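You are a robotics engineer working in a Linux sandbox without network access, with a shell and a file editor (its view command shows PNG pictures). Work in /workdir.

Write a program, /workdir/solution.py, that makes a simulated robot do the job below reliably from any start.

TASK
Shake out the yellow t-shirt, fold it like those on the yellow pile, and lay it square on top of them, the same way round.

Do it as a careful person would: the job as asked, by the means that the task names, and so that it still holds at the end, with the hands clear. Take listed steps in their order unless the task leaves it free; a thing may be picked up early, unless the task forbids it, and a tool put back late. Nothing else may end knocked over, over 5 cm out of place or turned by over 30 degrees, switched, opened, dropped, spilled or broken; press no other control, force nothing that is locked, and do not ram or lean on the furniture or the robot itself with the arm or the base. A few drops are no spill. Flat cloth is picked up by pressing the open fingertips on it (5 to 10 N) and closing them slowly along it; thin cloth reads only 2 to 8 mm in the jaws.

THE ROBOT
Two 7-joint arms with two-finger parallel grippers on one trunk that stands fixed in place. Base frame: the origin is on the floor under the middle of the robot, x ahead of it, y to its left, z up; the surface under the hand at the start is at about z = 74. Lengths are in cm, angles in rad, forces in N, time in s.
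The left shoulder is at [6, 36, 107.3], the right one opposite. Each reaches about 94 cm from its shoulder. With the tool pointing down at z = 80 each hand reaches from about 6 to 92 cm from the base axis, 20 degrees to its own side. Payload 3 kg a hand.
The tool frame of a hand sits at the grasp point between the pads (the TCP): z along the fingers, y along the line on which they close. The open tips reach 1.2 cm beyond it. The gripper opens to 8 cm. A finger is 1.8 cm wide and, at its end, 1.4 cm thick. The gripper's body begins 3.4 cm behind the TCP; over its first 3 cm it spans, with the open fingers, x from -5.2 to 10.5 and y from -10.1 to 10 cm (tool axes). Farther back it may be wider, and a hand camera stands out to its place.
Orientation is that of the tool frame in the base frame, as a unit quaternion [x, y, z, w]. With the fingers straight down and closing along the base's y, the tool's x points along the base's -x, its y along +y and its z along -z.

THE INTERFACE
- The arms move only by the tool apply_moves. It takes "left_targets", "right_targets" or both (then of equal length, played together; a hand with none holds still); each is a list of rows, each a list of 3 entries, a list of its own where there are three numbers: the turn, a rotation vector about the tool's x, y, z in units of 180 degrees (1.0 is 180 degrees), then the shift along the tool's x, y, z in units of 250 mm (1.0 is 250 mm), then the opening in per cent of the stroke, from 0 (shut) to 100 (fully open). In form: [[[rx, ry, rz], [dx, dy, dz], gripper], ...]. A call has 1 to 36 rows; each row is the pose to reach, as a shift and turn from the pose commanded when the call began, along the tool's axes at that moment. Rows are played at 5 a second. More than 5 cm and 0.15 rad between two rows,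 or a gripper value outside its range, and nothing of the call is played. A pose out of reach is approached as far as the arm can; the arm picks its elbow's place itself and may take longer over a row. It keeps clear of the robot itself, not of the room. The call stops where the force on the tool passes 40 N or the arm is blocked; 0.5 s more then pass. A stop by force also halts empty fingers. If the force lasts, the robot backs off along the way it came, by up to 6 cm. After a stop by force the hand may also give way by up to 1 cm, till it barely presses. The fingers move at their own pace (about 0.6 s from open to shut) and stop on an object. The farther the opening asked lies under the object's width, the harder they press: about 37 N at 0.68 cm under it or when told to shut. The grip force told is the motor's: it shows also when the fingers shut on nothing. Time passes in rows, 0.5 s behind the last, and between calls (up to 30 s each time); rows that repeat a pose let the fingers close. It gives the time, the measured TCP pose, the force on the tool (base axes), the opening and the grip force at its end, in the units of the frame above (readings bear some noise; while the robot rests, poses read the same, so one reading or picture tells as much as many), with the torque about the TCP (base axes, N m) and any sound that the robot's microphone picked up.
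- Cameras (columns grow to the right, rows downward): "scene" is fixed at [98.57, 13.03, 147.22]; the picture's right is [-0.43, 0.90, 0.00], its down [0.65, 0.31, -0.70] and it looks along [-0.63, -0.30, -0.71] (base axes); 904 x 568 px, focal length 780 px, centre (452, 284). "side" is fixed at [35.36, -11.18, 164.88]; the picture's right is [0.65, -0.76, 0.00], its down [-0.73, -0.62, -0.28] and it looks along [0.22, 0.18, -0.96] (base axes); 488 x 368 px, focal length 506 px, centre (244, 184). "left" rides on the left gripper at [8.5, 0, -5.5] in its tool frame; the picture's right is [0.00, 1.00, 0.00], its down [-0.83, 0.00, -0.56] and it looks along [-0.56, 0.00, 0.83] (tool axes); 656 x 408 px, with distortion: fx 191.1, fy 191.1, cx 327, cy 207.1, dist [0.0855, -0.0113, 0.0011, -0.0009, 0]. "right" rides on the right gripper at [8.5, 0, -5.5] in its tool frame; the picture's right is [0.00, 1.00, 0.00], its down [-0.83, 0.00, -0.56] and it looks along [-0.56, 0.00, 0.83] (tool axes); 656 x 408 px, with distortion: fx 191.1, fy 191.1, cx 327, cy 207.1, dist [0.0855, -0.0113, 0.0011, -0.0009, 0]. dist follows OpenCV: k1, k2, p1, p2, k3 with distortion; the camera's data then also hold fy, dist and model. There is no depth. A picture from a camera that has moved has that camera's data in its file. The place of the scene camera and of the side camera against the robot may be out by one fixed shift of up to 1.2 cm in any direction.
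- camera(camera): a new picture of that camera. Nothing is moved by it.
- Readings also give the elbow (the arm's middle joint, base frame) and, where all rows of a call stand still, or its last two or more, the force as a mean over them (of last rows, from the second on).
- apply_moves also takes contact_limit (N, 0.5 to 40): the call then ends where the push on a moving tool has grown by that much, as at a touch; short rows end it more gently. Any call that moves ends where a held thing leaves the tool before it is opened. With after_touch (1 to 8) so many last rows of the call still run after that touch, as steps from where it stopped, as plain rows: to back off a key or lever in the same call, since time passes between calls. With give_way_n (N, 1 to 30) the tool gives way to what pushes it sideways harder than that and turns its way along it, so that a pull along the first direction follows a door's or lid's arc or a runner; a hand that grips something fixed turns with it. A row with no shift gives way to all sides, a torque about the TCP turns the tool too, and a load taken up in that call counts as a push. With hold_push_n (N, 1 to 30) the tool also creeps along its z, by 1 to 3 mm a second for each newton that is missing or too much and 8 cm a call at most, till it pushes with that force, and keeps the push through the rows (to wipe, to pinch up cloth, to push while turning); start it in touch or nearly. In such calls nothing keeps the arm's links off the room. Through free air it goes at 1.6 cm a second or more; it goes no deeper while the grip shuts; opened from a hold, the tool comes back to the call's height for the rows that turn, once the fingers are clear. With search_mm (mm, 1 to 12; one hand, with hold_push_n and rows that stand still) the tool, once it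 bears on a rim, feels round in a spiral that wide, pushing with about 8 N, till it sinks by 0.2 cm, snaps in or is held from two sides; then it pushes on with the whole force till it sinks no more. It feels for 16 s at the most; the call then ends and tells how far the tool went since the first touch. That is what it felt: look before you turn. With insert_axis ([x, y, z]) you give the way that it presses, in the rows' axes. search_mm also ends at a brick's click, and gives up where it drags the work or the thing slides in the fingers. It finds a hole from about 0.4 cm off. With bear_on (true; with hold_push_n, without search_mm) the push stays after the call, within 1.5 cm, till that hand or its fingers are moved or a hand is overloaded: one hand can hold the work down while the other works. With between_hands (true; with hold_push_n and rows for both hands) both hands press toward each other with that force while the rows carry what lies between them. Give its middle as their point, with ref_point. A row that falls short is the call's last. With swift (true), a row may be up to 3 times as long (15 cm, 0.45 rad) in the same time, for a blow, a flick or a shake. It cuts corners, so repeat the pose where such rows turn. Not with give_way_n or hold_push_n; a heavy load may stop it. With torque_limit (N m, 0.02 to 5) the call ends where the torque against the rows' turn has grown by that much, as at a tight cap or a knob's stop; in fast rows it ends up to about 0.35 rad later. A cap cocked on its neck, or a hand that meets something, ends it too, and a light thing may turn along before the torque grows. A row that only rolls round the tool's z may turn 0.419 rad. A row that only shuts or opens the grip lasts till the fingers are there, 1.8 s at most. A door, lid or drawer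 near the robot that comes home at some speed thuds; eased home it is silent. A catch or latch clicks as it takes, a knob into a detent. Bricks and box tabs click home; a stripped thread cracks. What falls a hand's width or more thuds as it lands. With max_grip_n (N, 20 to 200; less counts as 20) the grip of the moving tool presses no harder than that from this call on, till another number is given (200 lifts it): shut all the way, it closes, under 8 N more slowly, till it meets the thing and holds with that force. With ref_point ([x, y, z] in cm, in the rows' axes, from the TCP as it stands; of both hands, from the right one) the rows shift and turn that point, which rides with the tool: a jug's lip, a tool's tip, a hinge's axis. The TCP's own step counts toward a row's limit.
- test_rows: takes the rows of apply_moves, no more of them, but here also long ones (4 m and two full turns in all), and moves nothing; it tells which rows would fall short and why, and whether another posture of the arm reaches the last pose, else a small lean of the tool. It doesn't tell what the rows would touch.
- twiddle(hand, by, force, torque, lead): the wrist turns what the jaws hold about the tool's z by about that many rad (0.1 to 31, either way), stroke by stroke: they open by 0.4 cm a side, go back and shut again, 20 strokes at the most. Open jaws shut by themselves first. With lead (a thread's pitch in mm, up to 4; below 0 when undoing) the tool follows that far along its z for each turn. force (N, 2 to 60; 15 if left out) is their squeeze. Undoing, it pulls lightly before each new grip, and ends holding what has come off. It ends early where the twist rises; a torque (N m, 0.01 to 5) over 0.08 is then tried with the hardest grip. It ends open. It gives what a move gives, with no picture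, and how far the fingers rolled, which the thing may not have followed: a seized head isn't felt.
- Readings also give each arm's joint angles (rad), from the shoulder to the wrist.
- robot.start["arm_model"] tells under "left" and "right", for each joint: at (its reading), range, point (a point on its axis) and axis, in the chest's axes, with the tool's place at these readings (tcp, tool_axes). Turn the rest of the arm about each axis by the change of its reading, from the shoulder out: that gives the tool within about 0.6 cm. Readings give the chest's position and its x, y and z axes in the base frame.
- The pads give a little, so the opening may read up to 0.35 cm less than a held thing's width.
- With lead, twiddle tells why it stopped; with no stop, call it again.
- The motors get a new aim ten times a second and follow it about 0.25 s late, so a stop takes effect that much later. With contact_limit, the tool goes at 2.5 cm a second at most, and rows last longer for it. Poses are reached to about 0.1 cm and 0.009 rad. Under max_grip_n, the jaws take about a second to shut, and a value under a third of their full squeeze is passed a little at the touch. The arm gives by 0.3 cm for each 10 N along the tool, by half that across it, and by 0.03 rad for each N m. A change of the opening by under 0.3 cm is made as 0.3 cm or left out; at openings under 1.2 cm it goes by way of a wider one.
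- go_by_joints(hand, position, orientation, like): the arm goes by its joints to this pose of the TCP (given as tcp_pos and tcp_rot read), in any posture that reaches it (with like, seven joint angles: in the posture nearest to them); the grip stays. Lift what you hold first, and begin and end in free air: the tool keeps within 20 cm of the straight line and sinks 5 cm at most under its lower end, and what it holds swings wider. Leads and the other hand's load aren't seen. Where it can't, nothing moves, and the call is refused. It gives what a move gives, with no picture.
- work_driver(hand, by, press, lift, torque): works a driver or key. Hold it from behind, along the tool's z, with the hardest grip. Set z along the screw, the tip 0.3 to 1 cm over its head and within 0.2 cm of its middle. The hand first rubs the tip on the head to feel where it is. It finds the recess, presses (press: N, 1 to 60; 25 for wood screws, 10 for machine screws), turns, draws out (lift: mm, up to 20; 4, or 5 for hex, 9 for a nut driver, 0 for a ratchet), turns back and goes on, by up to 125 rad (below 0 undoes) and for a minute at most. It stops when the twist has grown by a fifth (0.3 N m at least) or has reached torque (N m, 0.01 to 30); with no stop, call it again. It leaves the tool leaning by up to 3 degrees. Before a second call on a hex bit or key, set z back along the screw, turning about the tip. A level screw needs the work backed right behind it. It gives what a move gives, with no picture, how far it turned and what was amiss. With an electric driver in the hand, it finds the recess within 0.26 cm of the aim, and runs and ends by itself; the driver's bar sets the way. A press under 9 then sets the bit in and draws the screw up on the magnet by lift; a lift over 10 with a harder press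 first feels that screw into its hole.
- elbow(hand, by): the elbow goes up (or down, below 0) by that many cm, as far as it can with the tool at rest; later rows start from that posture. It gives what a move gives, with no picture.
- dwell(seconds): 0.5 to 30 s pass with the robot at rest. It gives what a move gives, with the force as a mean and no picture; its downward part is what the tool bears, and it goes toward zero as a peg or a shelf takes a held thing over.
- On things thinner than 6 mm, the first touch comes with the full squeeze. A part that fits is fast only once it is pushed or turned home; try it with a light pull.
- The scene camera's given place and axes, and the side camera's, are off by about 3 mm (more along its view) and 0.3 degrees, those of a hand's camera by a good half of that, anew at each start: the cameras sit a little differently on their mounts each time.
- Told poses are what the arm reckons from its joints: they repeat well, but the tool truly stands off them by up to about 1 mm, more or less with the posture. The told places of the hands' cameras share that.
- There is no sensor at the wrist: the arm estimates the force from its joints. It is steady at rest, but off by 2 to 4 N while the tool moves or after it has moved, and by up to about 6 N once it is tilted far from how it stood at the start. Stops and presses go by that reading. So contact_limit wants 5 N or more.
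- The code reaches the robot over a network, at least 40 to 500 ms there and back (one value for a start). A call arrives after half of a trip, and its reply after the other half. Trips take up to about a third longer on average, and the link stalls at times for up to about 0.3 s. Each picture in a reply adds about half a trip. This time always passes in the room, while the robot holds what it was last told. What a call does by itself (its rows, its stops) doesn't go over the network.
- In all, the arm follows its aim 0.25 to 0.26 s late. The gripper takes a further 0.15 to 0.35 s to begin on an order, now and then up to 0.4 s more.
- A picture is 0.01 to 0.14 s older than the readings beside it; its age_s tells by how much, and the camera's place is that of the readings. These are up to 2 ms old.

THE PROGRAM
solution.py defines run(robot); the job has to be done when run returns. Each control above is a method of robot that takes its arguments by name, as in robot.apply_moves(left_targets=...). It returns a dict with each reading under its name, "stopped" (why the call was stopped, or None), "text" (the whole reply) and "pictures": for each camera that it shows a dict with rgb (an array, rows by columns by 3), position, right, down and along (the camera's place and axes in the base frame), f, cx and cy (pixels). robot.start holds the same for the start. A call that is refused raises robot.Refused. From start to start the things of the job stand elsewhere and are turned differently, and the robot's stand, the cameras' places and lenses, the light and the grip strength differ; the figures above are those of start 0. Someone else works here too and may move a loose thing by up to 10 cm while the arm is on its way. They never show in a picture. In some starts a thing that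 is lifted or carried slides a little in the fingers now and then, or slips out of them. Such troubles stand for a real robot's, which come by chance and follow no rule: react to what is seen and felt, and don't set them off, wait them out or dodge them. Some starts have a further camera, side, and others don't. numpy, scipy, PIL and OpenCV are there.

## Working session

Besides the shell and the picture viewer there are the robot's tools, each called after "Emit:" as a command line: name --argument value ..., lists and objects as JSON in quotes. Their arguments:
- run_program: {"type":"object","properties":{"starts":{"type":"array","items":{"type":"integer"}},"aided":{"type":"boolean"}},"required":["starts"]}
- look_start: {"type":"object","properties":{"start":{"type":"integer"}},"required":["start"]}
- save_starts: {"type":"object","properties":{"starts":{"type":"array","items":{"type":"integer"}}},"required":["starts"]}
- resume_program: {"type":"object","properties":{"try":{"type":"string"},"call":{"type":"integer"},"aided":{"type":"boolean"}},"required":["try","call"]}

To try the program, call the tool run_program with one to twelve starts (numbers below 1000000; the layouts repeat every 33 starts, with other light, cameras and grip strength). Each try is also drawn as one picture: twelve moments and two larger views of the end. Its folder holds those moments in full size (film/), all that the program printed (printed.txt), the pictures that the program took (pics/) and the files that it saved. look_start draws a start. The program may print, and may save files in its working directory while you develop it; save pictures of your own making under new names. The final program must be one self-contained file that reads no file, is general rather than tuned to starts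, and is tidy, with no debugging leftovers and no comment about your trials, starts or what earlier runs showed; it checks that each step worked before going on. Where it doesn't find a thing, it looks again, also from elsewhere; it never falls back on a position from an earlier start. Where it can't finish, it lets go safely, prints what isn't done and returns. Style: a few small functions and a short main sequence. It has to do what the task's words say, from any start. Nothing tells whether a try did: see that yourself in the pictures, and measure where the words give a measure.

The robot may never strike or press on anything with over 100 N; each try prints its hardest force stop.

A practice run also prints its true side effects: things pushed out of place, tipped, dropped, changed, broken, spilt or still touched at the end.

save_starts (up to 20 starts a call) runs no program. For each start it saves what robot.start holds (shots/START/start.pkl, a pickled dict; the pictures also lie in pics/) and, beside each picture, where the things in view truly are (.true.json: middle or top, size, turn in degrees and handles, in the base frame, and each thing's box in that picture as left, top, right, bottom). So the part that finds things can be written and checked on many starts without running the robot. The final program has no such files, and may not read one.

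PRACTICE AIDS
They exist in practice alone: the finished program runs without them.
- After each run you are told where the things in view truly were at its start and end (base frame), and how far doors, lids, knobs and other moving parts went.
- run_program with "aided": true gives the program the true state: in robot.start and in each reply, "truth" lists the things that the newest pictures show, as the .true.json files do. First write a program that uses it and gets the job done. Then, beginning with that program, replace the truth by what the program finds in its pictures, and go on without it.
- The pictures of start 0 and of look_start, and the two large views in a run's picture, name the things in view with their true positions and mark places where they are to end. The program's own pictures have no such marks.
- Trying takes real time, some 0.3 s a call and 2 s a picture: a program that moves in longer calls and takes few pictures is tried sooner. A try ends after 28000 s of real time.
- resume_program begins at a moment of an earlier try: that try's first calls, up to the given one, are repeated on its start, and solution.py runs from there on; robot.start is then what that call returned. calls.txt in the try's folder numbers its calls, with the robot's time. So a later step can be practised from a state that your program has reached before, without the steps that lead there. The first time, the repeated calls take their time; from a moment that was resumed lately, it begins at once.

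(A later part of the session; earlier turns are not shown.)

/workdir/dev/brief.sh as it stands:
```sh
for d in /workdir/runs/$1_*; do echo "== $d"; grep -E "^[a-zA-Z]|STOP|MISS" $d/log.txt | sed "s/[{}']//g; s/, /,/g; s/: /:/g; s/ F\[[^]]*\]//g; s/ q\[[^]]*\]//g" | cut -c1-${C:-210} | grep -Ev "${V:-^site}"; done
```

Emit:
run_program --starts '[83,91,69,73,70,59,60,81,38,49,53,46]' --aided true

```text
start 83: the program ran to its end; ended at 557 s after 204 calls; force stops 0; side effects: none; picture: runs/032_start83/film.png
truly, at the start (base frame, cm): yellow t-shirt middle [74.4, 12.8, 77.0], its own corners (two of the hem, then the upper outer ends) [[68.1, 17.8, 74.2], [72.2, 10.6, 74.5], [69.8, 5.4, 74.1], [72.9, 23.2, 74.1]], the middle of its top edge [82.4, 6.5, 74.9], 18% lying open; potted nerve plant middle [59.0, 56.5, 77.3], turned -90.0 degrees; potted moss middle [59.0, 64.0, 76.5], turned -90.0 degrees; folded yellow t-shirt middle [76.0, -33.3, 77.1], turned -89.0 degrees; glasshouse roof middle [69.0, 64.0, 77.3], turned -90.0 degrees
truly, at the end (base frame, cm): yellow t-shirt middle [65.5, 4.7, 74.8], its own corners (two of the hem, then the upper outer ends) [[57.8, 30.9, 74.8], [77.3, 21.4, 75.2], [82.6, -5.3, 74.6], [69.2, -5.7, 76.6]], the middle of its top edge [60.8, -16.7, 74.2], 67% lying open; folded yellow t-shirt middle [76.0, -33.3, 77.1], turned -89.0 degrees; folded yellow t-shirt middle [76.8, -32.8, 75.0], turned -91.0 degrees; potted nerve plant middle [59.0, 56.5, 77.3], turned -90.0 degrees; potted moss middle [59.0, 64.0, 76.5], turned -90.0 degrees
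The shirt is not folded and stacked: the shirt's far sleeve does not lie open.

start 91: the program ran to its end; ended at 435 s after 197 calls; force stops 0; side effects: none; picture: runs/032_start91/film.png
truly, at the start (base frame, cm): yellow t-shirt middle [66.0, -2.9, 77.0], its own corners (two of the hem, then the upper outer ends) [[58.6, 0.0, 74.2], [64.6, -5.6, 74.5], [63.8, -11.3, 74.1], [61.6, 6.6, 74.1]], the middle of its top edge [75.5, -6.6, 74.9], 18% lying open; folded yellow t-shirt middle [66.0, -43.3, 77.1], turned -89.0 degrees; potted nerve plant middle [49.0, 46.5, 77.3], turned -90.0 degrees; folded yellow t-shirt middle [66.8, -42.8, 75.0], turned -91.0 degrees; potted moss middle [49.0, 54.0, 76.5], turned -90.0 degrees; glasshouse roof middle [59.0, 54.0, 77.3], turned -90.0 degrees
truly, at the end (base frame, cm): yellow t-shirt middle [65.3, -43.3, 79.6], its own corners (two of the hem, then the upper outer ends) [[75.9, -41.7, 79.1], [75.9, -48.0, 78.6], [69.5, -44.2, 79.2], [69.0, -47.4, 81.1]], the middle of its top edge [77.3, -42.7, 78.3], 27% lying open; folded yellow t-shirt middle [66.2, -42.9, 77.1], turned -86.0 degrees; folded yellow t-shirt middle [67.3, -42.9, 75.0], turned -87.0 degrees; potted nerve plant middle [49.0, 46.5, 77.3], turned -90.0 degrees; potted moss middle [49.0, 54.0, 76.5], turned -90.0 degrees; glasshouse roof middle [59.0, 54.0, 77.3], turned -90.0 degrees

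start 69: the program ran to its end; ended at 242 s after 120 calls; force stops 0; side effects: none; picture: runs/032_start69/film.png
truly, at the start (base frame, cm): yellow t-shirt middle [66.5, -9.5, 77.0], its own corners (two of the hem, then the upper outer ends) [[59.3, -6.0, 74.2], [64.9, -12.1, 74.5], [63.7, -17.6, 74.1], [62.8, 0.3, 74.1]], the middle of its top edge [75.8, -13.8, 74.9], 18% lying open; folded yellow t-shirt middle [61.0, -48.3, 77.1], turned -89.0 degrees; folded yellow t-shirt middle [61.9, -47.8, 75.0], turned -91.0 degrees; potted nerve plant middle [44.0, 41.5, 77.3], turned -90.0 degrees; glasshouse roof middle [54.0, 49.0, 77.3], turned -90.0 degrees; eaves frame middle [68.0, 49.0, 74.5], turned -90.0 degrees
truly, at the end (base frame, cm): yellow t-shirt middle [60.1, -49.2, 79.6], its own corners (two of the hem, then the upper outer ends) [[68.9, -45.7, 78.5], [69.4, -52.6, 79.3], [64.6, -47.7, 79.4], [63.5, -53.1, 81.0]], the middle of its top edge [71.9, -48.7, 78.3], 26% lying open; folded yellow t-shirt middle [61.0, -48.0, 77.1], turned -89.0 degrees; folded yellow t-shirt middle [61.8, -48.4, 75.0], turned -90.0 degrees; potted nerve plant middle [44.0, 41.5, 77.3], turned -90.0 degrees; potted moss middle [44.0, 49.0, 76.5], turned -90.0 degrees; glasshouse roof middle [54.0, 49.0, 77.3], turned -90.0 degrees

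start 73: the program ran to its end; ended at 553 s after 201 calls; force stops 0; side effects: none; picture: runs/032_start73/film.png
truly, at the start (base frame, cm): yellow t-shirt middle [47.3, 28.9, 77.0], its own corners (two of the hem, then the upper outer ends) [[39.2, 29.2, 74.2], [46.8, 25.9, 74.5], [47.9, 20.3, 74.1], [39.9, 36.4, 74.1]], the middle of its top edge [57.4, 28.6, 74.9], 18% lying open; potted nerve plant middle [29.0, 76.5, 77.3], turned -90.0 degrees; folded yellow t-shirt middle [46.0, -13.3, 77.1], turned -89.0 degrees; folded yellow t-shirt middle [46.8, -12.8, 75.0], turned -91.0 degrees; glasshouse roof middle [39.0, 84.0, 77.3], turned -90.0 degrees; potted moss middle [29.0, 84.0, 76.5], turned -90.0 degrees
truly, at the end (base frame, cm): yellow t-shirt middle [45.4, -14.1, 79.4], its own corners (two of the hem, then the upper outer ends) [[56.6, -6.8, 78.5], [55.0, -19.0, 80.0], [52.3, -18.3, 80.5], [48.8, -19.1, 80.1]], the middle of its top edge [57.1, -15.3, 78.6], 29% lying open; folded yellow t-shirt middle [45.9, -13.3, 77.1], turned -89.0 degrees; folded yellow t-shirt middle [46.8, -12.8, 75.0], turned -91.0 degrees; potted nerve plant middle [29.0, 76.5, 77.3], turned -90.0 degrees; glasshouse roof middle [39.0, 84.0, 77.3], turned -90.0 degrees; potted moss middle [29.0, 84.0, 76.5], turned -90.0 degrees; eaves frame middle [53.0, 84.0, 74.5], turned -90.0 degrees
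The shirt is not folded and stacked: the shirt does not lie square on the pile.

start 70: the program ran to its end; ended at 494 s after 183 calls; force stops 0; side effects: none; picture: runs/032_start70/film.png
truly, at the start (base frame, cm): yellow t-shirt middle [59.8, 27.8, 77.0], its own corners (two of the hem, then the upper outer ends) [[51.9, 28.8, 74.2], [59.1, 24.8, 74.5], [59.8, 19.1, 74.1], [53.2, 35.9, 74.1]], the middle of its top edge [70.0, 26.7, 74.9], 17% lying open; folded yellow t-shirt middle [51.0, -18.3, 77.1], turned -89.0 degrees; folded yellow t-shirt middle [51.8, -17.8, 75.0], turned -91.0 degrees; potted nerve plant middle [34.0, 71.5, 77.3], turned -90.0 degrees
truly, at the end (base frame, cm): yellow t-shirt middle [49.5, -18.1, 79.5], its own corners (two of the hem, then the upper outer ends) [[60.6, -10.1, 78.8], [58.4, -23.1, 78.8], [57.0, -19.8, 79.3], [53.1, -22.5, 81.2]], the middle of its top edge [61.9, -18.7, 78.3], 28% lying open; folded yellow t-shirt middle [51.0, -18.3, 77.1], turned -89.0 degrees; folded yellow t-shirt middle [51.8, -17.8, 75.0], turned -91.0 degrees; potted nerve plant middle [34.0, 71.5, 77.3], turned -90.0 degrees; glasshouse roof middle [44.0, 79.0, 77.3], turned -90.0 degrees; potted moss middle [34.0, 79.0, 76.5], turned -90.0 degrees

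start 59: the program ran to its end; ended at 468 s after 198 calls; force stops 0; side effects: none; picture: runs/032_start59/film.png
truly, at the start (base frame, cm): yellow t-shirt middle [66.2, 0.5, 77.0], its own corners (two of the hem, then the upper outer ends) [[58.3, 1.7, 74.2], [65.4, -2.5, 74.5], [66.0, -8.1, 74.1], [59.7, 8.7, 74.1]], the middle of its top edge [76.3, -0.8, 74.9], 17% lying open; folded yellow t-shirt middle [61.0, -38.3, 77.1], turned -89.0 degrees; potted nerve plant middle [44.0, 51.5, 77.3], turned -90.0 degrees; folded yellow t-shirt middle [61.8, -37.8, 75.0], turned -91.0 degrees; potted moss middle [44.0, 59.0, 76.5], turned -90.0 degrees; glasshouse roof middle [54.0, 59.0, 77.3], turned -90.0 degrees
truly, at the end (base frame, cm): yellow t-shirt middle [59.2, -38.4, 79.8], its own corners (two of the hem, then the upper outer ends) [[69.1, -33.7, 78.3], [67.0, -38.8, 79.0], [64.7, -38.6, 79.2], [64.3, -43.4, 81.1]], the middle of its top edge [72.0, -37.5, 78.3], 26% lying open; folded yellow t-shirt middle [60.6, -38.0, 77.1], turned -88.0 degrees; potted nerve plant middle [44.0, 51.5, 77.3], turned -90.0 degrees; folded yellow t-shirt middle [61.7, -38.3, 75.0], turned -89.0 degrees; potted moss middle [44.0, 59.0, 76.5], turned -90.0 degrees; glasshouse roof middle [54.0, 59.0, 77.3], turned -90.0 degrees

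start 60: the program ran to its end; ended at 241 s after 105 calls; force stops 0; side effects: none; picture: runs/032_start60/film.png
truly, at the start (base frame, cm): yellow t-shirt middle [67.5, 6.5, 77.0], its own corners (two of the hem, then the upper outer ends) [[60.9, 11.1, 74.2], [65.4, 4.2, 74.5], [63.4, -1.1, 74.1], [65.4, 16.8, 74.1]], the middle of its top edge [75.9, 0.8, 74.9], 18% lying open; folded yellow t-shirt middle [61.0, -38.3, 77.1], turned -89.0 degrees; folded yellow t-shirt middle [61.8, -37.8, 75.0], turned -91.0 degrees; potted nerve plant middle [44.0, 51.5, 77.3], turned -90.0 degrees
truly, at the end (base frame, cm): yellow t-shirt middle [58.6, -39.3, 79.5], its own corners (two of the hem, then the upper outer ends) [[70.1, -36.8, 78.7], [69.6, -43.7, 79.0], [64.2, -36.7, 80.2], [63.2, -43.5, 80.0]], the middle of its top edge [70.3, -41.4, 78.7], 27% lying open; folded yellow t-shirt middle [59.5, -38.3, 77.1], turned -94.0 degrees; potted nerve plant middle [44.0, 51.5, 77.3], turned -90.0 degrees; folded yellow t-shirt middle [60.3, -39.0, 75.0], turned -95.0 degrees; potted moss middle [44.0, 59.0, 76.5], turned -90.0 degrees; glasshouse roof middle [54.0, 59.0, 77.3], turned -90.0 degrees

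start 81: the program ran to its end; ended at 924 s after 407 calls; force stops 0; side effects: none; picture: runs/032_start81/film.png
truly, at the start (base frame, cm): yellow t-shirt middle [61.6, 8.9, 77.0], its own corners (two of the hem, then the upper outer ends) [[53.9, 11.3, 74.2], [60.4, 6.1, 74.5], [60.1, 0.4, 74.1], [56.4, 18.0, 74.1]], the middle of its top edge [71.4, 6.1, 74.9], 18% lying open; folded yellow t-shirt middle [61.0, -38.3, 77.1], turned -89.0 degrees; folded yellow t-shirt middle [61.8, -37.8, 75.0], turned -91.0 degrees; potted nerve plant middle [44.0, 51.5, 77.3], turned -90.0 degrees; glasshouse roof middle [54.0, 59.0, 77.3], turned -90.0 degrees
truly, at the end (base frame, cm): yellow t-shirt middle [59.2, -39.1, 79.6], its own corners (two of the hem, then the upper outer ends) [[68.2, -35.4, 78.5], [71.3, -46.2, 79.5], [65.2, -40.1, 78.9], [63.2, -43.8, 80.0]], the middle of its top edge [70.5, -37.9, 78.3], 27% lying open; folded yellow t-shirt middle [60.9, -38.7, 77.1], turned -88.0 degrees; potted nerve plant middle [44.0, 51.5, 77.3], turned -90.0 degrees; folded yellow t-shirt middle [61.9, -38.9, 75.0], turned -89.0 degrees; potted moss middle [44.0, 59.0, 76.5], turned -90.0 degrees; glasshouse roof middle [54.0, 59.0, 77.3], turned -90.0 degrees

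start 38: the program ran to its end; ended at 197 s after 85 calls; force stops 0; side effects: none; picture: runs/032_start38/film.png
truly, at the start (base frame, cm): yellow t-shirt middle [50.1, 12.8, 77.0], its own corners (two of the hem, then the upper outer ends) [[42.3, 14.7, 74.2], [49.1, 9.9, 74.5], [49.2, 4.2, 74.1], [44.3, 21.6, 74.1]], the middle of its top edge [60.1, 10.7, 74.9], 18% lying open; folded yellow t-shirt middle [46.0, -28.3, 77.1], turned -89.0 degrees; folded yellow t-shirt middle [46.8, -27.8, 75.0], turned -91.0 degrees
truly, at the end (base frame, cm): yellow t-shirt middle [44.4, -28.5, 79.3], its own corners (two of the hem, then the upper outer ends) [[56.2, -22.6, 79.3], [56.3, -32.0, 78.8], [49.8, -28.3, 78.6], [48.6, -34.4, 79.6]], the middle of its top edge [56.7, -29.2, 78.7], 27% lying open; folded yellow t-shirt middle [46.0, -28.3, 77.1], turned -89.0 degrees; folded yellow t-shirt middle [46.8, -27.8, 75.0], turned -91.0 degrees; potted nerve plant middle [29.0, 61.5, 77.3], turned -90.0 degrees; glasshouse roof middle [39.0, 69.0, 77.3], turned -90.0 degrees; potted moss middle [29.0, 69.0, 76.5], turned -90.0 degrees; eaves frame middle [53.0, 69.0, 74.5], turned -90.0 degrees

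start 49: the program ran to its end; ended at 237 s after 103 calls; force stops 0; side effects: none; picture: runs/032_start49/film.png
truly, at the start (base frame, cm): yellow t-shirt middle [56.7, 20.8, 77.0], its own corners (two of the hem, then the upper outer ends) [[50.4, 25.8, 74.2], [54.5, 18.7, 74.5], [52.1, 13.5, 74.1], [55.2, 31.2, 74.1]], the middle of its top edge [64.7, 14.6, 74.9], 18% lying open; potted nerve plant middle [34.0, 71.5, 77.3], turned -90.0 degrees; folded yellow t-shirt middle [51.0, -18.3, 77.1], turned -89.0 degrees; folded yellow t-shirt middle [51.8, -17.8, 75.0], turned -91.0 degrees; glasshouse roof middle [44.0, 79.0, 77.3], turned -90.0 degrees; potted moss middle [34.0, 79.0, 76.5], turned -90.0 degrees
truly, at the end (base frame, cm): yellow t-shirt middle [49.3, -18.2, 79.7], its own corners (two of the hem, then the upper outer ends) [[60.8, -10.4, 79.1], [59.2, -24.0, 78.9], [54.4, -19.6, 78.9], [51.8, -20.7, 81.3]], the middle of its top edge [61.8, -18.4, 78.3], 26% lying open; folded yellow t-shirt middle [51.0, -18.3, 77.1], turned -89.0 degrees; folded yellow t-shirt middle [51.8, -17.8, 75.0], turned -91.0 degrees; potted nerve plant middle [34.0, 71.5, 77.3], turned -90.0 degrees; glasshouse roof middle [44.0, 79.0, 77.3], turned -90.0 degrees; potted moss middle [34.0, 79.0, 76.5], turned -90.0 degrees

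start 53: the program ran to its end; ended at 279 s after 126 calls; force stops 0; side effects: none; picture: runs/032_start53/film.png
truly, at the start (base frame, cm): yellow t-shirt middle [57.9, 0.2, 77.0], its own corners (two of the hem, then the upper outer ends) [[50.7, 3.7, 74.2], [56.3, -2.4, 74.5], [55.1, -8.0, 74.1], [54.2, 10.0, 74.1]], the middle of its top edge [67.2, -4.1, 74.9], 17% lying open; folded yellow t-shirt middle [51.0, -48.3, 77.1], turned -89.0 degrees; folded yellow t-shirt middle [51.9, -47.8, 75.0], turned -91.0 degrees; eaves frame middle [58.0, 49.0, 74.5], turned -90.0 degrees; glasshouse roof middle [44.0, 49.0, 77.3], turned -90.0 degrees
truly, at the end (base frame, cm): yellow t-shirt middle [49.3, -48.6, 79.5], its own corners (two of the hem, then the upper outer ends) [[61.4, -41.7, 78.6], [57.9, -51.3, 78.7], [56.2, -48.0, 79.8], [54.2, -52.1, 80.5]], the middle of its top edge [62.0, -49.0, 78.3], 28% lying open; folded yellow t-shirt middle [50.4, -47.5, 77.1], turned -92.0 degrees; folded yellow t-shirt middle [51.1, -47.8, 75.0], turned -92.0 degrees; glasshouse roof middle [44.0, 49.0, 77.3], turned -90.0 degrees; potted nerve plant middle [34.0, 41.5, 77.3], turned -90.0 degrees; potted moss middle [34.0, 49.0, 76.5], turned -90.0 degrees; eaves frame middle [58.0, 49.0, 74.5], turned -90.0 degrees

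start 46: the program ran to its end; ended at 184 s after 82 calls; force stops 0; side effects: none; picture: runs/032_start46/film.png
truly, at the start (base frame, cm): yellow t-shirt middle [64.5, 18.8, 77.0], its own corners (two of the hem, then the upper outer ends) [[56.6, 19.9, 74.2], [63.8, 15.8, 74.5], [64.4, 10.2, 74.1], [58.0, 27.0, 74.1]], the middle of its top edge [74.7, 17.6, 74.9], 18% lying open; folded yellow t-shirt middle [56.0, -28.3, 77.1], turned -89.0 degrees; folded yellow t-shirt middle [56.8, -27.8, 75.0], turned -91.0 degrees; potted nerve plant middle [39.0, 61.5, 77.3], turned -90.0 degrees; glasshouse roof middle [49.0, 69.0, 77.3], turned -90.0 degrees; eaves frame middle [63.0, 69.0, 74.5], turned -90.0 degrees; potted moss middle [39.0, 69.0, 76.5], turned -90.0 degrees
truly, at the end (base frame, cm): yellow t-shirt middle [54.7, -28.5, 79.4], its own corners (two of the hem, then the upper outer ends) [[66.6, -22.0, 78.6], [65.1, -33.7, 79.7], [59.1, -24.9, 78.7], [60.3, -31.6, 80.3]], the middle of its top edge [66.6, -29.0, 78.4], 27% lying open; folded yellow t-shirt middle [56.0, -28.3, 77.1], turned -89.0 degrees; folded yellow t-shirt middle [56.8, -27.8, 75.0], turned -91.0 degrees; potted nerve plant middle [39.0, 61.5, 77.3], turned -90.0 degrees; potted moss middle [39.0, 69.0, 76.5], turned -90.0 degrees; glasshouse roof middle [49.0, 69.0, 77.3], turned -90.0 degrees
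```

```bash
cd /workdir; ls; ls runs | tail -15; C=150 V='^tension|^straighten' sh dev/brief.sh 032 | head -300
```

```text
__pycache__
dev
pics
runs
shots
solution.py
start0
viz
031_start57
031_start58
031_start62
032_start38
032_start46
032_start49
032_start53
032_start59
032_start60
032_start69
032_start70
032_start73
032_start81
032_start83
032_start91
== /workdir/runs/032_start38
measure 3.8 0.96 249
site [45.6,-28.7] 3.142 [19.4,22.6,3.8,34.0,38.0,12.3,12.3,0.0]
tail [50.9,18.0] [-0.2,-1.0] length 49.3
tail [48.2,7.5] [0.0,-1.0] length 57.2
fit [62.8,-1.5] 139.3 coll:(1.0,1.0),shou:(1.0,1.0),slee:(0.7,1.0),cuff:(0.0,1.0),armp:(0.0,1.0),side:(0.0,0.6),hem:(0.0,0.0) [-17.4,42.4]
fit [44.8,-13.2] 87.4 coll:(1.0,1.0),shou:(0.3,1.0),slee:(0.0,1.0),cuff:(0.0,0.9),armp:(0.0,0.7),side:(0.0,1.0),hem:(0.2,1.0) 90.0 3.0
line [-10.1,1.4] [-10.1,46.5] True True
strip [53.3,-11.9] 1.57 [19.3,47.5] 0.955 517 [-0.6,14.4]
pile [45.9,-28.5] 3.142 [20.3,22.6] 0.95
middle pinch 0.86 0.82
run-up -4.0
stack [-0.6,-0.9] [1.1,1.6] [21.0,25.0] bulge 0.5 200 [0.3,-0.8]
END None
== /workdir/runs/032_start46
measure 3.8 0.96 571
site [55.3,-28.5] -3.118 [20.3,22.6,3.8,31.5,38.0,12.5,12.5,0.0]
tail [52.2,18.2] [-0.1,-1.0] length 49.3
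tail [50.3,6.4] [0.4,-0.9] length 58.2
fit [59.9,-3.1] 136.8 coll:(1.0,1.0),shou:(1.0,1.0),slee:(0.6,1.0),cuff:(0.0,1.0),armp:(0.0,0.8),side:(0.0,0.9),hem:(0.0,0.0) [-17.0,44.1]
fit [45.7,-13.3] 86.4 coll:(0.9,1.0),shou:(0.1,1.0),slee:(0.0,1.0),cuff:(0.0,0.9),armp:(0.0,0.7),side:(0.0,1.0),hem:(0.7,1.0) 80.0 73.0
line [-10.1,1.8] [-10.1,46.8] True True
strip [53.7,-11.8] 1.58 [19.1,47.2] 0.958 498 [-0.5,14.7]
pile [55.4,-28.5] 3.142 [20.3,22.6] 0.95
middle pinch 0.68 0.48
run-up -4.0
stack [-0.8,-0.8] [0.6,1.1] [21.8,24.5] bulge 0.5 481 [0.1,-0.3]
END None
== /workdir/runs/032_start49
measure 3.6 0.94 555
site [50.4,-18.4] -3.102 [20.4,22.8,3.6,26.2,38.0,22.6,22.6,0.0]
tail [50.7,28.7] [-0.1,-1.0] length 48.9
tail [44.1,23.5] [0.1,-1.0] length 53.4
fit [58.6,8.8] 139.0 coll:(1.0,1.0),shou:(1.0,1.0),slee:(0.4,1.0),cuff:(0.6,1.0),armp:(0.7,1.0),side:(0.0,0.6),hem:(0.0,0.0) [-17.7,41.3]
fit [45.3,-2.8] 90.9 coll:(1.0,1.0),shou:(0.3,1.0),slee:(0.0,1.0),cuff:(0.0,0.8),armp:(0.0,0.0),side:(0.0,0.8),hem:(0.2,0.0) 75.0 65.0
line [-10.1,1.3] [-10.1,41.4] True False
fit [44.4,0.8] 90.9 coll:(1.0,1.0),shou:(0.3,1.0),slee:(0.0,1.0),cuff:(0.0,0.9),armp:(0.0,0.8),side:(0.0,1.0),hem:(0.2,1.0) 0.0 0.0
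line [-10.1,0.7] [-10.1,46.7] False True
fit [44.0,-2.0] 89.9 coll:(1.0,1.0),shou:(0.3,1.0),slee:(0.0,1.0),cuff:(0.0,0.8),armp:(0.0,0.8),side:(0.0,1.0),hem:(0.4,0.9) 0.0 0.0
line [-10.1,0.7] [-10.1,46.3] True True
strip [53.2,-2.0] 1.59 [20.0,47.6] 0.954 432 [-1.4,14.6]
pile [50.3,-18.5] -3.117 [20.4,22.6] 0.95
middle pinch 0.61 0.67
run-up -4.0
stack [-0.8,-0.5] [-0.4,1.7] [20.9,24.9] bulge 0.7 420 [0.4,-0.4]
END None
== /workdir/runs/032_start53
measure 3.4 0.93 540
site [50.8,-48.4] -3.11 [20.5,22.9,3.4,27.0,38.0,1.6,1.6,6.6]
tail [46.7,-0.2] [-0.5,-0.9] length 48.4
tail [42.3,-9.1] [-0.3,-1.0] length 55.6
fit [60.4,-12.5] 139.8 coll:(1.0,1.0),shou:(0.6,1.0),slee:(0.0,1.0),cuff:(0.4,1.0),armp:(0.5,1.0),side:(0.0,0.6),hem:(0.0,0.0) [-17.5,42.9]
fit [44.7,-22.3] 87.2 coll:(0.8,1.0),shou:(0.0,1.0),slee:(0.0,1.0),cuff:(0.0,0.8),armp:(0.0,0.3),side:(0.0,0.7),hem:(0.2,0.0) 62.0 56.0
line [-10.1,1.2] [-10.1,39.9] True False
fit [45.5,-18.4] 92.6 coll:(1.0,1.0),shou:(0.4,1.0),slee:(0.0,1.0),cuff:(0.0,1.0),armp:(0.0,0.8),side:(0.0,1.0),hem:(0.0,0.5) 0.0 0.0
line [-10.1,1.1] [-10.1,46.0] False True
fit [44.9,-22.8] 89.0 coll:(1.0,1.0),shou:(0.3,1.0),slee:(0.0,1.0),cuff:(0.0,1.0),armp:(0.0,0.8),side:(0.0,0.6),hem:(0.5,0.8) 2.0 9.0
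line [-10.1,0.7] [-10.1,46.6] True True
strip [54.1,-23.0] 1.59 [19.6,47.3] 0.959 444 [-0.7,14.0]
pile [50.8,-48.4] -3.11 [20.5,22.9] 0.94
pile [50.8,-41.9] -3.051 [20.5,22.8] 0.94
strip [54.0,-23.0] 1.59 [19.7,47.3] 0.955 449 [-0.8,14.1]
middle pinch 0.65 0.68
run-up -3.5
stack [-0.5,-1.3] [1.0,1.2] [22.0,25.4] bulge 0.3 389 [0.6,-0.3]
pile [50.8,-42.0] -3.094 [22.9,25.7] 0.93
[114] t=264.4 w=2140 n=4 g52 contact_limit r:[50.1,-33.7,76.2] y1.61 L0.01,-0.35 o7.98 STOP stopped in row 4 (right hand):the force on the tool change
[116] t=268.1 w=2163 n=5 g53 contact_limit r:[50.2,-36.0,76.5] y1.61 L0.01,-0.35 o7.98 STOP stopped in row 4 (right hand):the force on the tool change
pile [50.2,-48.1] 3.086 [22.8,25.8] 0.94
END None
== /workdir/runs/032_start59
measure 3.4 0.96 567
site [60.6,-38.4] -3.099 [20.5,22.9,3.4,36.2,39.2,8.0,8.0,5.5]
tail [52.0,11.2] [-0.0,-1.0] length 47.1
tail [39.5,10.5] [-0.6,-0.8] length 49.7
SETBACK the shirt hangs over the tables edge
pile [60.5,-38.4] -3.117 [20.5,22.7] 0.94
tail [54.6,19.7] [-0.3,-1.0] length 40.9
tail [50.4,7.9] [0.3,-1.0] length 49.6
tail [50.5,3.7] [0.1,-1.0] length 52.8
tail [46.2,10.2] [0.2,-1.0] length 48.3
tail [49.6,4.1] [-0.3,-0.9] length 52.5
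tail [46.8,-3.0] [0.1,-1.0] length 58.0
fit [64.8,-6.9] 136.7 coll:(1.0,1.0),shou:(1.0,1.0),slee:(0.6,1.0),cuff:(0.0,0.9),armp:(0.0,0.8),side:(0.0,0.8),hem:(0.0,0.0) [-16.4,43.7]
fit [46.0,-17.6] 88.3 coll:(1.0,1.0),shou:(0.3,1.0),slee:(0.0,1.0),cuff:(0.0,0.9),armp:(0.0,0.8),side:(0.0,0.8),hem:(0.1,0.1) 57.0 73.0
line [-10.1,1.7] [-10.1,43.1] True False
fit [45.8,-14.4] 91.5 coll:(1.0,1.0),shou:(0.3,1.0),slee:(0.0,1.0),cuff:(0.0,0.9),armp:(0.0,1.0),side:(0.0,1.0),hem:(0.3,1.0) 0.0 0.0
line [-10.1,0.9] [-10.1,46.7] False True
fit [45.2,-15.7] 90.0 coll:(1.0,1.0),shou:(0.2,1.0),slee:(0.0,1.0),cuff:(0.0,1.0),armp:(0.0,0.8),side:(0.0,1.0),hem:(0.4,0.9) 4.0 3.0
line [-10.1,1.2] [-10.1,46.3] True True
strip [53.8,-16.8] 1.6 [19.2,47.5] 0.952 480 [-1.0,15.1]
pile [60.5,-38.3] -3.117 [20.4,22.6] 0.95
pile [59.9,-32.6] -3.045 [20.4,22.7] 0.94
strip [53.7,-16.8] 1.59 [19.3,47.5] 0.951 487 [-1.1,15.2]
middle pinch 0.67 0.7
run-up -4.0
stack [-0.1,-0.7] [0.4,1.2] [20.9,24.8] bulge 1.0 483 [0.2,-1.0]
pile [59.7,-32.6] -3.051 [21.4,25.2] 0.93
pile [60.0,-38.2] -3.103 [21.5,25.3] 0.93
END None
== /workdir/runs/032_start60
measure 3.2 0.97 538
site [61.0,-38.4] -3.118 [20.5,22.8,3.2,36.5,39.5,8.0,8.0,6.1]
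tail [50.4,8.2] [-0.2,-1.0] length 49.4
tail [52.1,-5.3] [0.2,-1.0] length 59.5
fit [65.6,-6.8] 137.9 coll:(1.0,1.0),shou:(1.0,1.0),slee:(0.6,1.0),cuff:(0.0,1.0),armp:(0.0,1.0),side:(0.0,0.8),hem:(0.0,0.0) [-16.9,43.7]
fit [47.3,-17.6] 84.8 coll:(1.0,1.0),shou:(0.4,1.0),slee:(0.0,1.0),cuff:(0.0,1.0),armp:(0.0,0.8),side:(0.0,1.0),hem:(0.3,0.7) 70.0 78.0
line [-10.1,1.4] [-10.1,46.0] True True
strip [53.6,-16.1] 1.57 [20.1,47.5] 0.951 415 [-0.7,14.2]
pile [60.9,-38.4] -3.117 [20.5,22.8] 0.94
pile [60.3,-32.5] -3.058 [20.5,22.7] 0.94
strip [53.6,-16.1] 1.57 [20.1,47.6] 0.95 422 [-0.7,14.3]
middle pinch 0.63 0.7
run-up -3.5
stack [0.3,-1.4] [1.9,0.8] [22.1,25.0] bulge 0.9 405 [0.9,-0.5]
pile [60.5,-33.1] 3.142 [22.5,25.3] 0.92
pile [59.6,-39.3] 3.009 [22.5,25.4] 0.93
END None
== /workdir/runs/032_start69
measure 3.2 0.96 567
site [60.8,-48.5] -3.112 [20.4,22.9,3.2,36.5,39.5,1.5,6.1,15.1]
tail [52.3,-1.7] [-0.4,-0.9] length 49.2
tail [57.3,-14.2] [0.5,-0.9] length 58.8
fit [65.7,-13.8] 136.7 coll:(1.0,1.0),shou:(1.0,1.0),slee:(0.7,1.0),cuff:(0.0,1.0),armp:(0.0,0.8),side:(0.0,0.9),hem:(0.0,0.0) [-16.3,44.4]
fit [46.9,-24.3] 82.4 coll:(1.0,1.0),shou:(0.3,1.0),slee:(0.0,1.0),cuff:(0.0,0.9),armp:(0.0,0.8),side:(0.0,1.0),hem:(0.7,1.0) 75.0 116.0
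line [-10.1,1.3] [-10.1,46.6] True True
strip [53.6,-18.4] 1.57 [19.1,47.5] 0.956 440 [-1.1,14.4]
pile [60.8,-48.4] 3.142 [20.5,22.8] 0.94
[66] t=137.3 w=1301 n=5 g68 contact_limit r:[60.8,-53.3,76.0] y-1.57 L0.00,0.35 o8.01 STOP stopped in row 4 (right hand):the force on the tool changed
[68] t=141.8 w=1306 n=6 g66 contact_limit r:[60.6,-48.7,76.6] y-1.57 L0.00,0.35 o8.01 STOP stopped in row 6 (right hand):the force on the tool changed
[70] t=144.9 w=1310 n=5 g65 contact_limit r:[60.7,-47.5,76.3] y-1.57 L0.00,0.35 o8.01 MISS 3.1 STOP stopped in row 3 (right hand):the force on the too
pile [60.8,-35.8] -3.079 [20.4,22.8] 0.94
pile [60.3,-33.1] -3.024 [20.5,22.9] 0.94
strip [53.8,-18.4] 1.58 [19.1,47.5] 0.959 451 [-1.0,14.4]
middle pinch 0.54 0.63
run-up -3.5
stack [0.2,-1.5] [0.4,0.7] [20.7,25.1] bulge 0.3 459 [0.6,-1.1]
pile [60.5,-33.2] -3.058 [21.4,25.0] 0.94
pile [61.1,-49.0] 3.142 [21.8,25.1] 0.94
END None
== /workdir/runs/032_start70
measure 3.6 0.97 547
site [50.4,-18.3] 3.142 [20.3,22.6,3.6,26.8,38.0,22.7,22.7,0.0]
tail [51.6,29.2] [-0.1,-1.0] length 48.7
tail [44.4,25.2] [0.0,-1.0] length 52.2
tail [57.1,27.0] [0.5,-0.9] length 50.8
tail [40.7,26.1] [-0.4,-0.9] length 52.2
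tail [56.0,25.5] [0.1,-1.0] length 51.8
tail [49.9,26.1] [-0.3,-0.9] length 51.0
tail [55.9,42.7] [0.0,-1.0] length 39.1
tail [44.1,27.5] [-0.0,-1.0] length 50.6
SETBACK the shirt did not come open
pile [50.4,-18.3] 3.142 [20.3,22.6] 0.95
tail [50.4,41.2] [0.2,-1.0] length 39.7
tail [52.1,21.6] [0.4,-0.9] length 54.5
fit [52.8,8.9] 134.2 coll:(1.0,1.0),shou:(1.0,1.0),slee:(0.1,1.0),cuff:(0.0,0.9),armp:(0.0,0.8),side:(0.0,0.6),hem:(0.0,0.0) [-18.7,38.9]
fit [45.4,-2.9] 93.4 coll:(0.0,0.0),shou:(0.0,0.0),slee:(0.0,0.7),cuff:(0.0,0.9),armp:(0.0,0.8),side:(0.0,1.0),hem:(0.3,1.0) 0.0 0.0
line [-10.1,4.5] [-10.1,46.9] False False
fit [46.0,0.6] 90.5 coll:(1.0,1.0),shou:(0.5,1.0),slee:(0.0,1.0),cuff:(0.0,0.9),armp:(0.0,1.0),side:(0.0,1.0),hem:(0.0,1.0) 100.0 95.0
line [-10.1,1.2] [-10.1,46.4] True True
strip [53.5,-1.9] 1.57 [19.3,47.3] 0.954 427 [-1.3,12.9]
pile [50.4,-18.3] 3.142 [20.3,22.6] 0.95
middle pinch 0.45 0.68
run-up -4.0
stack [-1.3,-1.1] [-0.1,1.6] [21.5,25.3] bulge 0.5 431 [0.0,-0.1]
END None
== /workdir/runs/032_start73
measure 3.2 0.96 556
site [45.9,-13.5] -3.11 [20.4,22.8,3.2,21.5,38.0,27.5,27.5,0.0]
tail [49.6,33.5] [-0.2,-1.0] length 49.1
tail [59.0,25.5] [0.1,-1.0] length 55.7
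fit [83.1,21.1] 177.9 coll:(0.0,0.0),shou:(0.0,0.0),slee:(0.0,0.0),cuff:(0.0,0.0),armp:(0.0,0.0),side:(0.3,0.1),hem:(1.0,1.0) [-31.8,45.2]
next tip [61.5,34.2]
tail [48.2,43.4] [-0.2,-1.0] length 41.8
tail [55.0,38.8] [-0.4,-0.9] length 45.3
tail [48.4,32.5] [-0.2,-1.0] length 49.9
tail [56.9,35.6] [-0.3,-0.9] length 47.9
tail [50.4,30.8] [-0.4,-0.9] length 51.1
tail [59.8,36.5] [-0.0,-1.0] length 47.9
SETBACK the shirt did not come open
pile [45.9,-13.5] -3.11 [20.4,22.8] 0.94
tail [53.6,34.4] [-0.3,-1.0] length 48.5
tail [51.8,30.2] [-0.3,-1.0] length 51.6
tail [54.4,27.1] [-0.3,-0.9] length 54.0
fit [60.9,14.8] 140.1 coll:(1.0,1.0),shou:(1.0,1.0),slee:(1.0,1.0),cuff:(0.3,1.0),armp:(0.3,1.0),side:(0.0,0.8),hem:(0.0,0.0) [-16.5,42.2]
fit [41.2,2.2] 80.7 coll:(0.0,0.2),shou:(0.0,1.0),slee:(0.0,1.0),cuff:(0.0,0.9),armp:(0.0,0.8),side:(0.0,1.0),hem:(0.7,1.0) 0.0 0.0
line [-10.1,2.1] [-10.1,46.3] False True
fit [44.3,4.4] 88.6 coll:(1.0,1.0),shou:(0.3,1.0),slee:(0.0,1.0),cuff:(0.0,0.9),armp:(0.0,1.0),side:(0.0,1.0),hem:(0.5,1.0) 46.0 38.0
line [-10.1,1.2] [-10.1,46.4] True True
strip [55.4,3.0] 1.63 [19.9,47.1] 0.96 423 [-1.8,13.2]
pile [45.9,-13.5] -3.111 [20.4,22.7] 0.94
middle pinch 0.65 0.76
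run-up -4.0
stack [-1.2,-1.5] [2.5,0.6] [24.1,24.9] bulge 0.6 410 [0.4,-0.2]
SETBACK the shirt does not lie square on the pile
END the shirt does not lie square on the pile
== /workdir/runs/032_start81
measure 3.4 0.97 535
site [60.6,-38.6] 3.142 [20.6,23.0,3.4,36.2,39.2,8.0,8.0,6.5]
tail [51.5,8.9] [-0.2,-1.0] length 48.6
tail [48.2,-3.8] [0.0,-1.0] length 58.3
fit [64.1,-6.1] 136.8 coll:(1.0,1.0),shou:(1.0,1.0),slee:(0.6,1.0),cuff:(0.0,0.9),armp:(0.0,1.0),side:(0.0,0.8),hem:(0.0,0.0) [-16.3,42.6]
fit [46.0,-17.0] 90.1 coll:(1.0,1.0),shou:(0.2,1.0),slee:(0.0,1.0),cuff:(0.0,0.9),armp:(0.0,0.8),side:(0.0,0.6),hem:(0.0,0.0) 80.0 87.0
line [-10.1,1.4] [-10.1,39.2] True False
fit [46.0,-12.7] 91.7 coll:(1.0,1.0),shou:(0.3,1.0),slee:(0.0,1.0),cuff:(0.0,0.9),armp:(0.0,0.8),side:(0.0,0.8),hem:(0.0,0.7) 0.0 0.0
line [-10.1,1.3] [-10.1,46.0] False True
fit [45.3,-16.3] 90.8 coll:(1.0,1.0),shou:(0.3,1.0),slee:(0.0,1.0),cuff:(0.0,1.0),armp:(0.0,0.8),side:(0.0,0.8),hem:(0.4,0.8) 1.0 0.0
line [-10.1,0.8] [-10.1,46.5] True True
strip [53.1,-16.4] 1.57 [19.0,47.1] 0.934 410 [-1.2,14.3]
pile [60.6,-38.6] 3.142 [20.6,23.0] 0.94
pile [60.3,-32.5] -3.083 [20.6,22.9] 0.94
strip [53.1,-16.9] 1.57 [18.6,47.6] 0.953 405 [-1.2,14.8]
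SETBACK the sides are not folded neatly
pile [60.4,-32.5] -3.065 [20.6,23.0] 0.94
pile [60.4,-32.6] -3.058 [20.5,23.1] 0.93
pile [60.5,-38.6] 3.142 [20.5,22.8] 0.94
tail [55.5,10.4] [-0.3,-1.0] length 47.7
tail [47.4,2.5] [0.2,-1.0] length 53.7
fit [31.9,28.6] -59.2 coll:(0.0,0.0),shou:(0.0,0.0),slee:(0.5,0.0),cuff:(0.6,0.0),armp:(0.5,0.0),side:(0.5,0.0),hem:(0.5,0.9) [13.9,0.9]
next tip [61.4,8.0]
tail [55.9,2.3] [0.4,-0.9] length 53.7
fit [62.7,24.2] -139.9 coll:(1.0,0.4),shou:(1.0,1.0),slee:(1.0,0.4),cuff:(1.0,0.0),armp:(1.0,0.0),side:(0.1,0.0),hem:(0.0,0.0) [-20.0,7.3]
next tip [54.4,-9.8]
tail [46.6,2.2] [-0.0,-1.0] length 54.0
fit [57.8,-5.1] 130.8 coll:(1.0,1.0),shou:(0.7,1.0),slee:(0.1,1.0),cuff:(0.0,0.9),armp:(0.0,0.5),side:(0.0,0.6),hem:(0.0,0.0) [-16.0,39.2]
fit [44.1,-14.1] 84.8 coll:(0.0,0.0),shou:(0.0,0.6),slee:(0.0,1.0),cuff:(0.0,0.9),armp:(0.0,0.8),side:(0.0,1.0),hem:(0.6,1.0) 254.0 240.0
line [-10.1,2.2] [-10.1,46.2] True False
fit [46.0,-15.3] 90.6 coll:(1.0,1.0),shou:(0.3,1.0),slee:(0.0,1.0),cuff:(0.0,0.9),armp:(0.0,1.0),side:(0.0,1.0),hem:(0.4,1.0) 0.0 0.0
line [-10.1,1.0] [-10.1,46.3] False True
fit [44.7,-15.8] 90.6 coll:(1.0,1.0),shou:(0.1,1.0),slee:(0.0,1.0),cuff:(0.0,0.9),armp:(0.0,1.0),side:(0.0,0.9),hem:(0.3,1.0) 0.0 0.0
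line [-10.1,0.4] [-10.1,46.3] True True
strip [53.5,-15.7] 1.57 [20.8,46.8] 0.963 427 [-3.3,14.0]
SETBACK the sides are not folded neatly
pile [60.6,-38.7] -3.118 [20.5,23.0] 0.94
tail [54.7,-1.3] [-0.1,-1.0] length 56.3
fit [36.5,-10.6] 67.6 coll:(0.0,0.5),shou:(0.0,1.0),slee:(0.0,0.7),cuff:(0.0,0.8),armp:(0.0,0.5),side:(0.0,0.6),hem:(0.5,0.5) [10.2,45.1]
next tip [66.5,21.0]
tail [44.2,7.4] [-0.6,-0.8] length 50.6
tail [49.2,10.9] [-0.6,-0.8] length 47.3
tail [53.5,7.8] [-0.4,-0.9] length 49.4
tail [49.1,1.4] [-0.3,-0.9] length 54.3
fit [45.2,34.5] -112.0 coll:(0.9,0.0),shou:(1.0,0.0),slee:(0.8,0.0),cuff:(0.8,0.0),armp:(0.3,0.0),side:(0.9,0.0),hem:(0.2,0.0) [-1.1,-0.1]
next tip [63.0,13.1]
tail [48.5,-0.6] [-0.2,-1.0] length 55.8
fit [60.4,22.6] -145.1 coll:(1.0,1.0),shou:(1.0,1.0),slee:(1.0,0.2),cuff:(1.0,0.0),armp:(1.0,0.0),side:(0.2,0.0),hem:(0.0,0.0) [-19.4,6.2]
next tip [44.9,-16.5]
tail [44.3,-2.8] [-0.5,-0.9] length 57.9
fit [61.8,-7.3] 136.3 coll:(1.0,1.0),shou:(1.0,1.0),slee:(0.1,1.0),cuff:(0.0,1.0),armp:(0.0,1.0),side:(0.0,0.7),hem:(0.0,0.0) [-18.4,41.9]
fit [44.6,-17.0] 84.5 coll:(1.0,0.9),shou:(0.1,1.0),slee:(0.0,1.0),cuff:(0.0,0.4),armp:(0.0,0.8),side:(0.0,1.0),hem:(0.7,1.0) 0.0 0.0
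line [-10.1,0.9] [-10.1,46.0] False True
fit [43.6,-15.0] 88.1 coll:(1.0,1.0),shou:(0.1,1.0),slee:(0.0,1.0),cuff:(0.0,1.0),armp:(0.0,1.0),side:(0.0,1.0),hem:(0.4,1.0) 0.0 0.0
line [-10.1,0.7] [-10.1,46.7] True True
strip [53.5,-16.2] 1.57 [20.8,46.8] 0.949 410 [-1.9,13.4]
pile [60.6,-38.8] -3.118 [20.5,23.0] 0.94
[368] t=851.4 w=4943 n=4 g64 contact_limit r:[60.7,-45.3,76.2] y-1.55 L-0.00,0.35 o7.99 STOP stopped in row 3 (right hand):the force on the tool chang
pile [60.1,-33.8] -3.056 [20.6,22.9] 0.94
strip [53.5,-16.2] 1.57 [20.8,46.8] 0.951 423 [-1.8,13.4]
middle pinch 0.74 0.69
run-up -2.5
stack [-0.4,-0.5] [1.2,1.3] [22.1,24.9] bulge 0.5 369 [-0.4,0.7]
pile [59.7,-34.2] -3.042 [22.9,25.2] 0.93
pile [60.0,-39.6] -3.105 [22.9,25.3] 0.93
END None
== /workdir/runs/032_start83
measure 3.4 0.96 549
site [75.7,-33.4] 3.142 [20.5,22.8,3.4,50.8,53.8,8.0,27.3,21.2]
tail [63.6,14.9] [-0.3,-0.9] length 48.2
tail [73.6,7.0] [-0.0,-1.0] length 54.5
fit [40.3,-9.9] 51.8 coll:(0.0,0.0),shou:(0.0,0.2),slee:(0.0,0.0),cuff:(0.0,0.0),armp:(0.0,0.0),side:(0.0,0.6),hem:(0.9,0.8) [16.2,44.4]
next tip [77.5,17.6]
SETBACK the shirt hangs over the tables edge
pile [75.7,-33.5] -3.117 [20.4,22.7] 0.95
[53] t=125.4 w=1169 n=11 g36 hold_push_n l:[66.9,39.4,75.9] y-1.05 L0.00,0.00 o0.72 STOP stopped in row 10 (left hand):the held thing left the tool; t
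SETBACK the shirt is not in view
pile [75.7,-33.5] -3.117 [20.4,22.7] 0.95
tail [77.0,9.9] [0.2,-1.0] length 52.9
tail [65.2,6.7] [0.5,-0.8] length 54.2
fit [70.5,25.5] -132.8 coll:(1.0,1.0),shou:(1.0,0.9),slee:(1.0,0.0),cuff:(1.0,0.0),armp:(0.8,0.0),side:(0.9,0.0),hem:(0.0,0.0) [-17.8,3.6]
next tip [54.0,-17.3]
SETBACK the shirt hangs over the tables edge
pile [75.7,-33.5] -3.117 [20.4,22.7] 0.95
tail [64.8,23.7] [-0.5,-0.8] length 41.5
tail [74.6,10.5] [-0.0,-1.0] length 52.0
tail [66.6,12.6] [0.3,-0.9] length 49.7
tail [62.5,1.2] [0.1,-1.0] length 58.4
fit [75.5,-6.3] 137.9 coll:(1.0,1.0),shou:(1.0,1.0),slee:(0.7,1.0),cuff:(0.0,0.9),armp:(0.0,1.0),side:(0.0,0.7),hem:(0.0,0.0) [-16.9,42.9]
fit [58.4,-16.7] 85.0 coll:(1.0,1.0),shou:(0.1,1.0),slee:(0.0,1.0),cuff:(0.0,1.0),armp:(0.0,0.8),side:(0.0,0.5),hem:(0.0,0.0) 43.0 45.0
line [-10.1,1.0] [-10.1,38.0] True False
fit [60.4,-11.9] 91.6 coll:(1.0,1.0),shou:(0.3,1.0),slee:(0.0,1.0),cuff:(0.0,1.0),armp:(0.0,0.8),side:(0.0,0.8),hem:(0.0,0.0) 0.0 0.0
line [-10.1,0.8] [-10.1,44.8] False False
fit [59.9,-15.7] 91.9 coll:(1.0,1.0),shou:(0.1,1.0),slee:(0.0,1.0),cuff:(0.0,1.0),armp:(0.0,0.8),side:(0.0,0.7),hem:(0.3,0.5) 0.0 0.0
line [-10.1,1.0] [-10.1,44.9] True False
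fit [54.8,-15.9] 76.4 coll:(0.2,0.6),shou:(0.0,0.8),slee:(0.0,0.2),cuff:(0.0,0.4),armp:(0.0,0.3),side:(0.0,0.7),hem:(0.7,0.4) 0.0 0.0
SETBACK the shirts far sleeve does not lie open
END the shirts far sleeve does not lie open
== /workdir/runs/032_start91
measure 3.4 0.97 560
site [65.5,-43.2] -3.117 [20.4,22.7,3.4,41.2,44.2,6.8,11.4,15.1]
tail [54.1,4.9] [-0.5,-0.8] length 48.3
tail [62.3,-6.0] [0.1,-1.0] length 56.6
```

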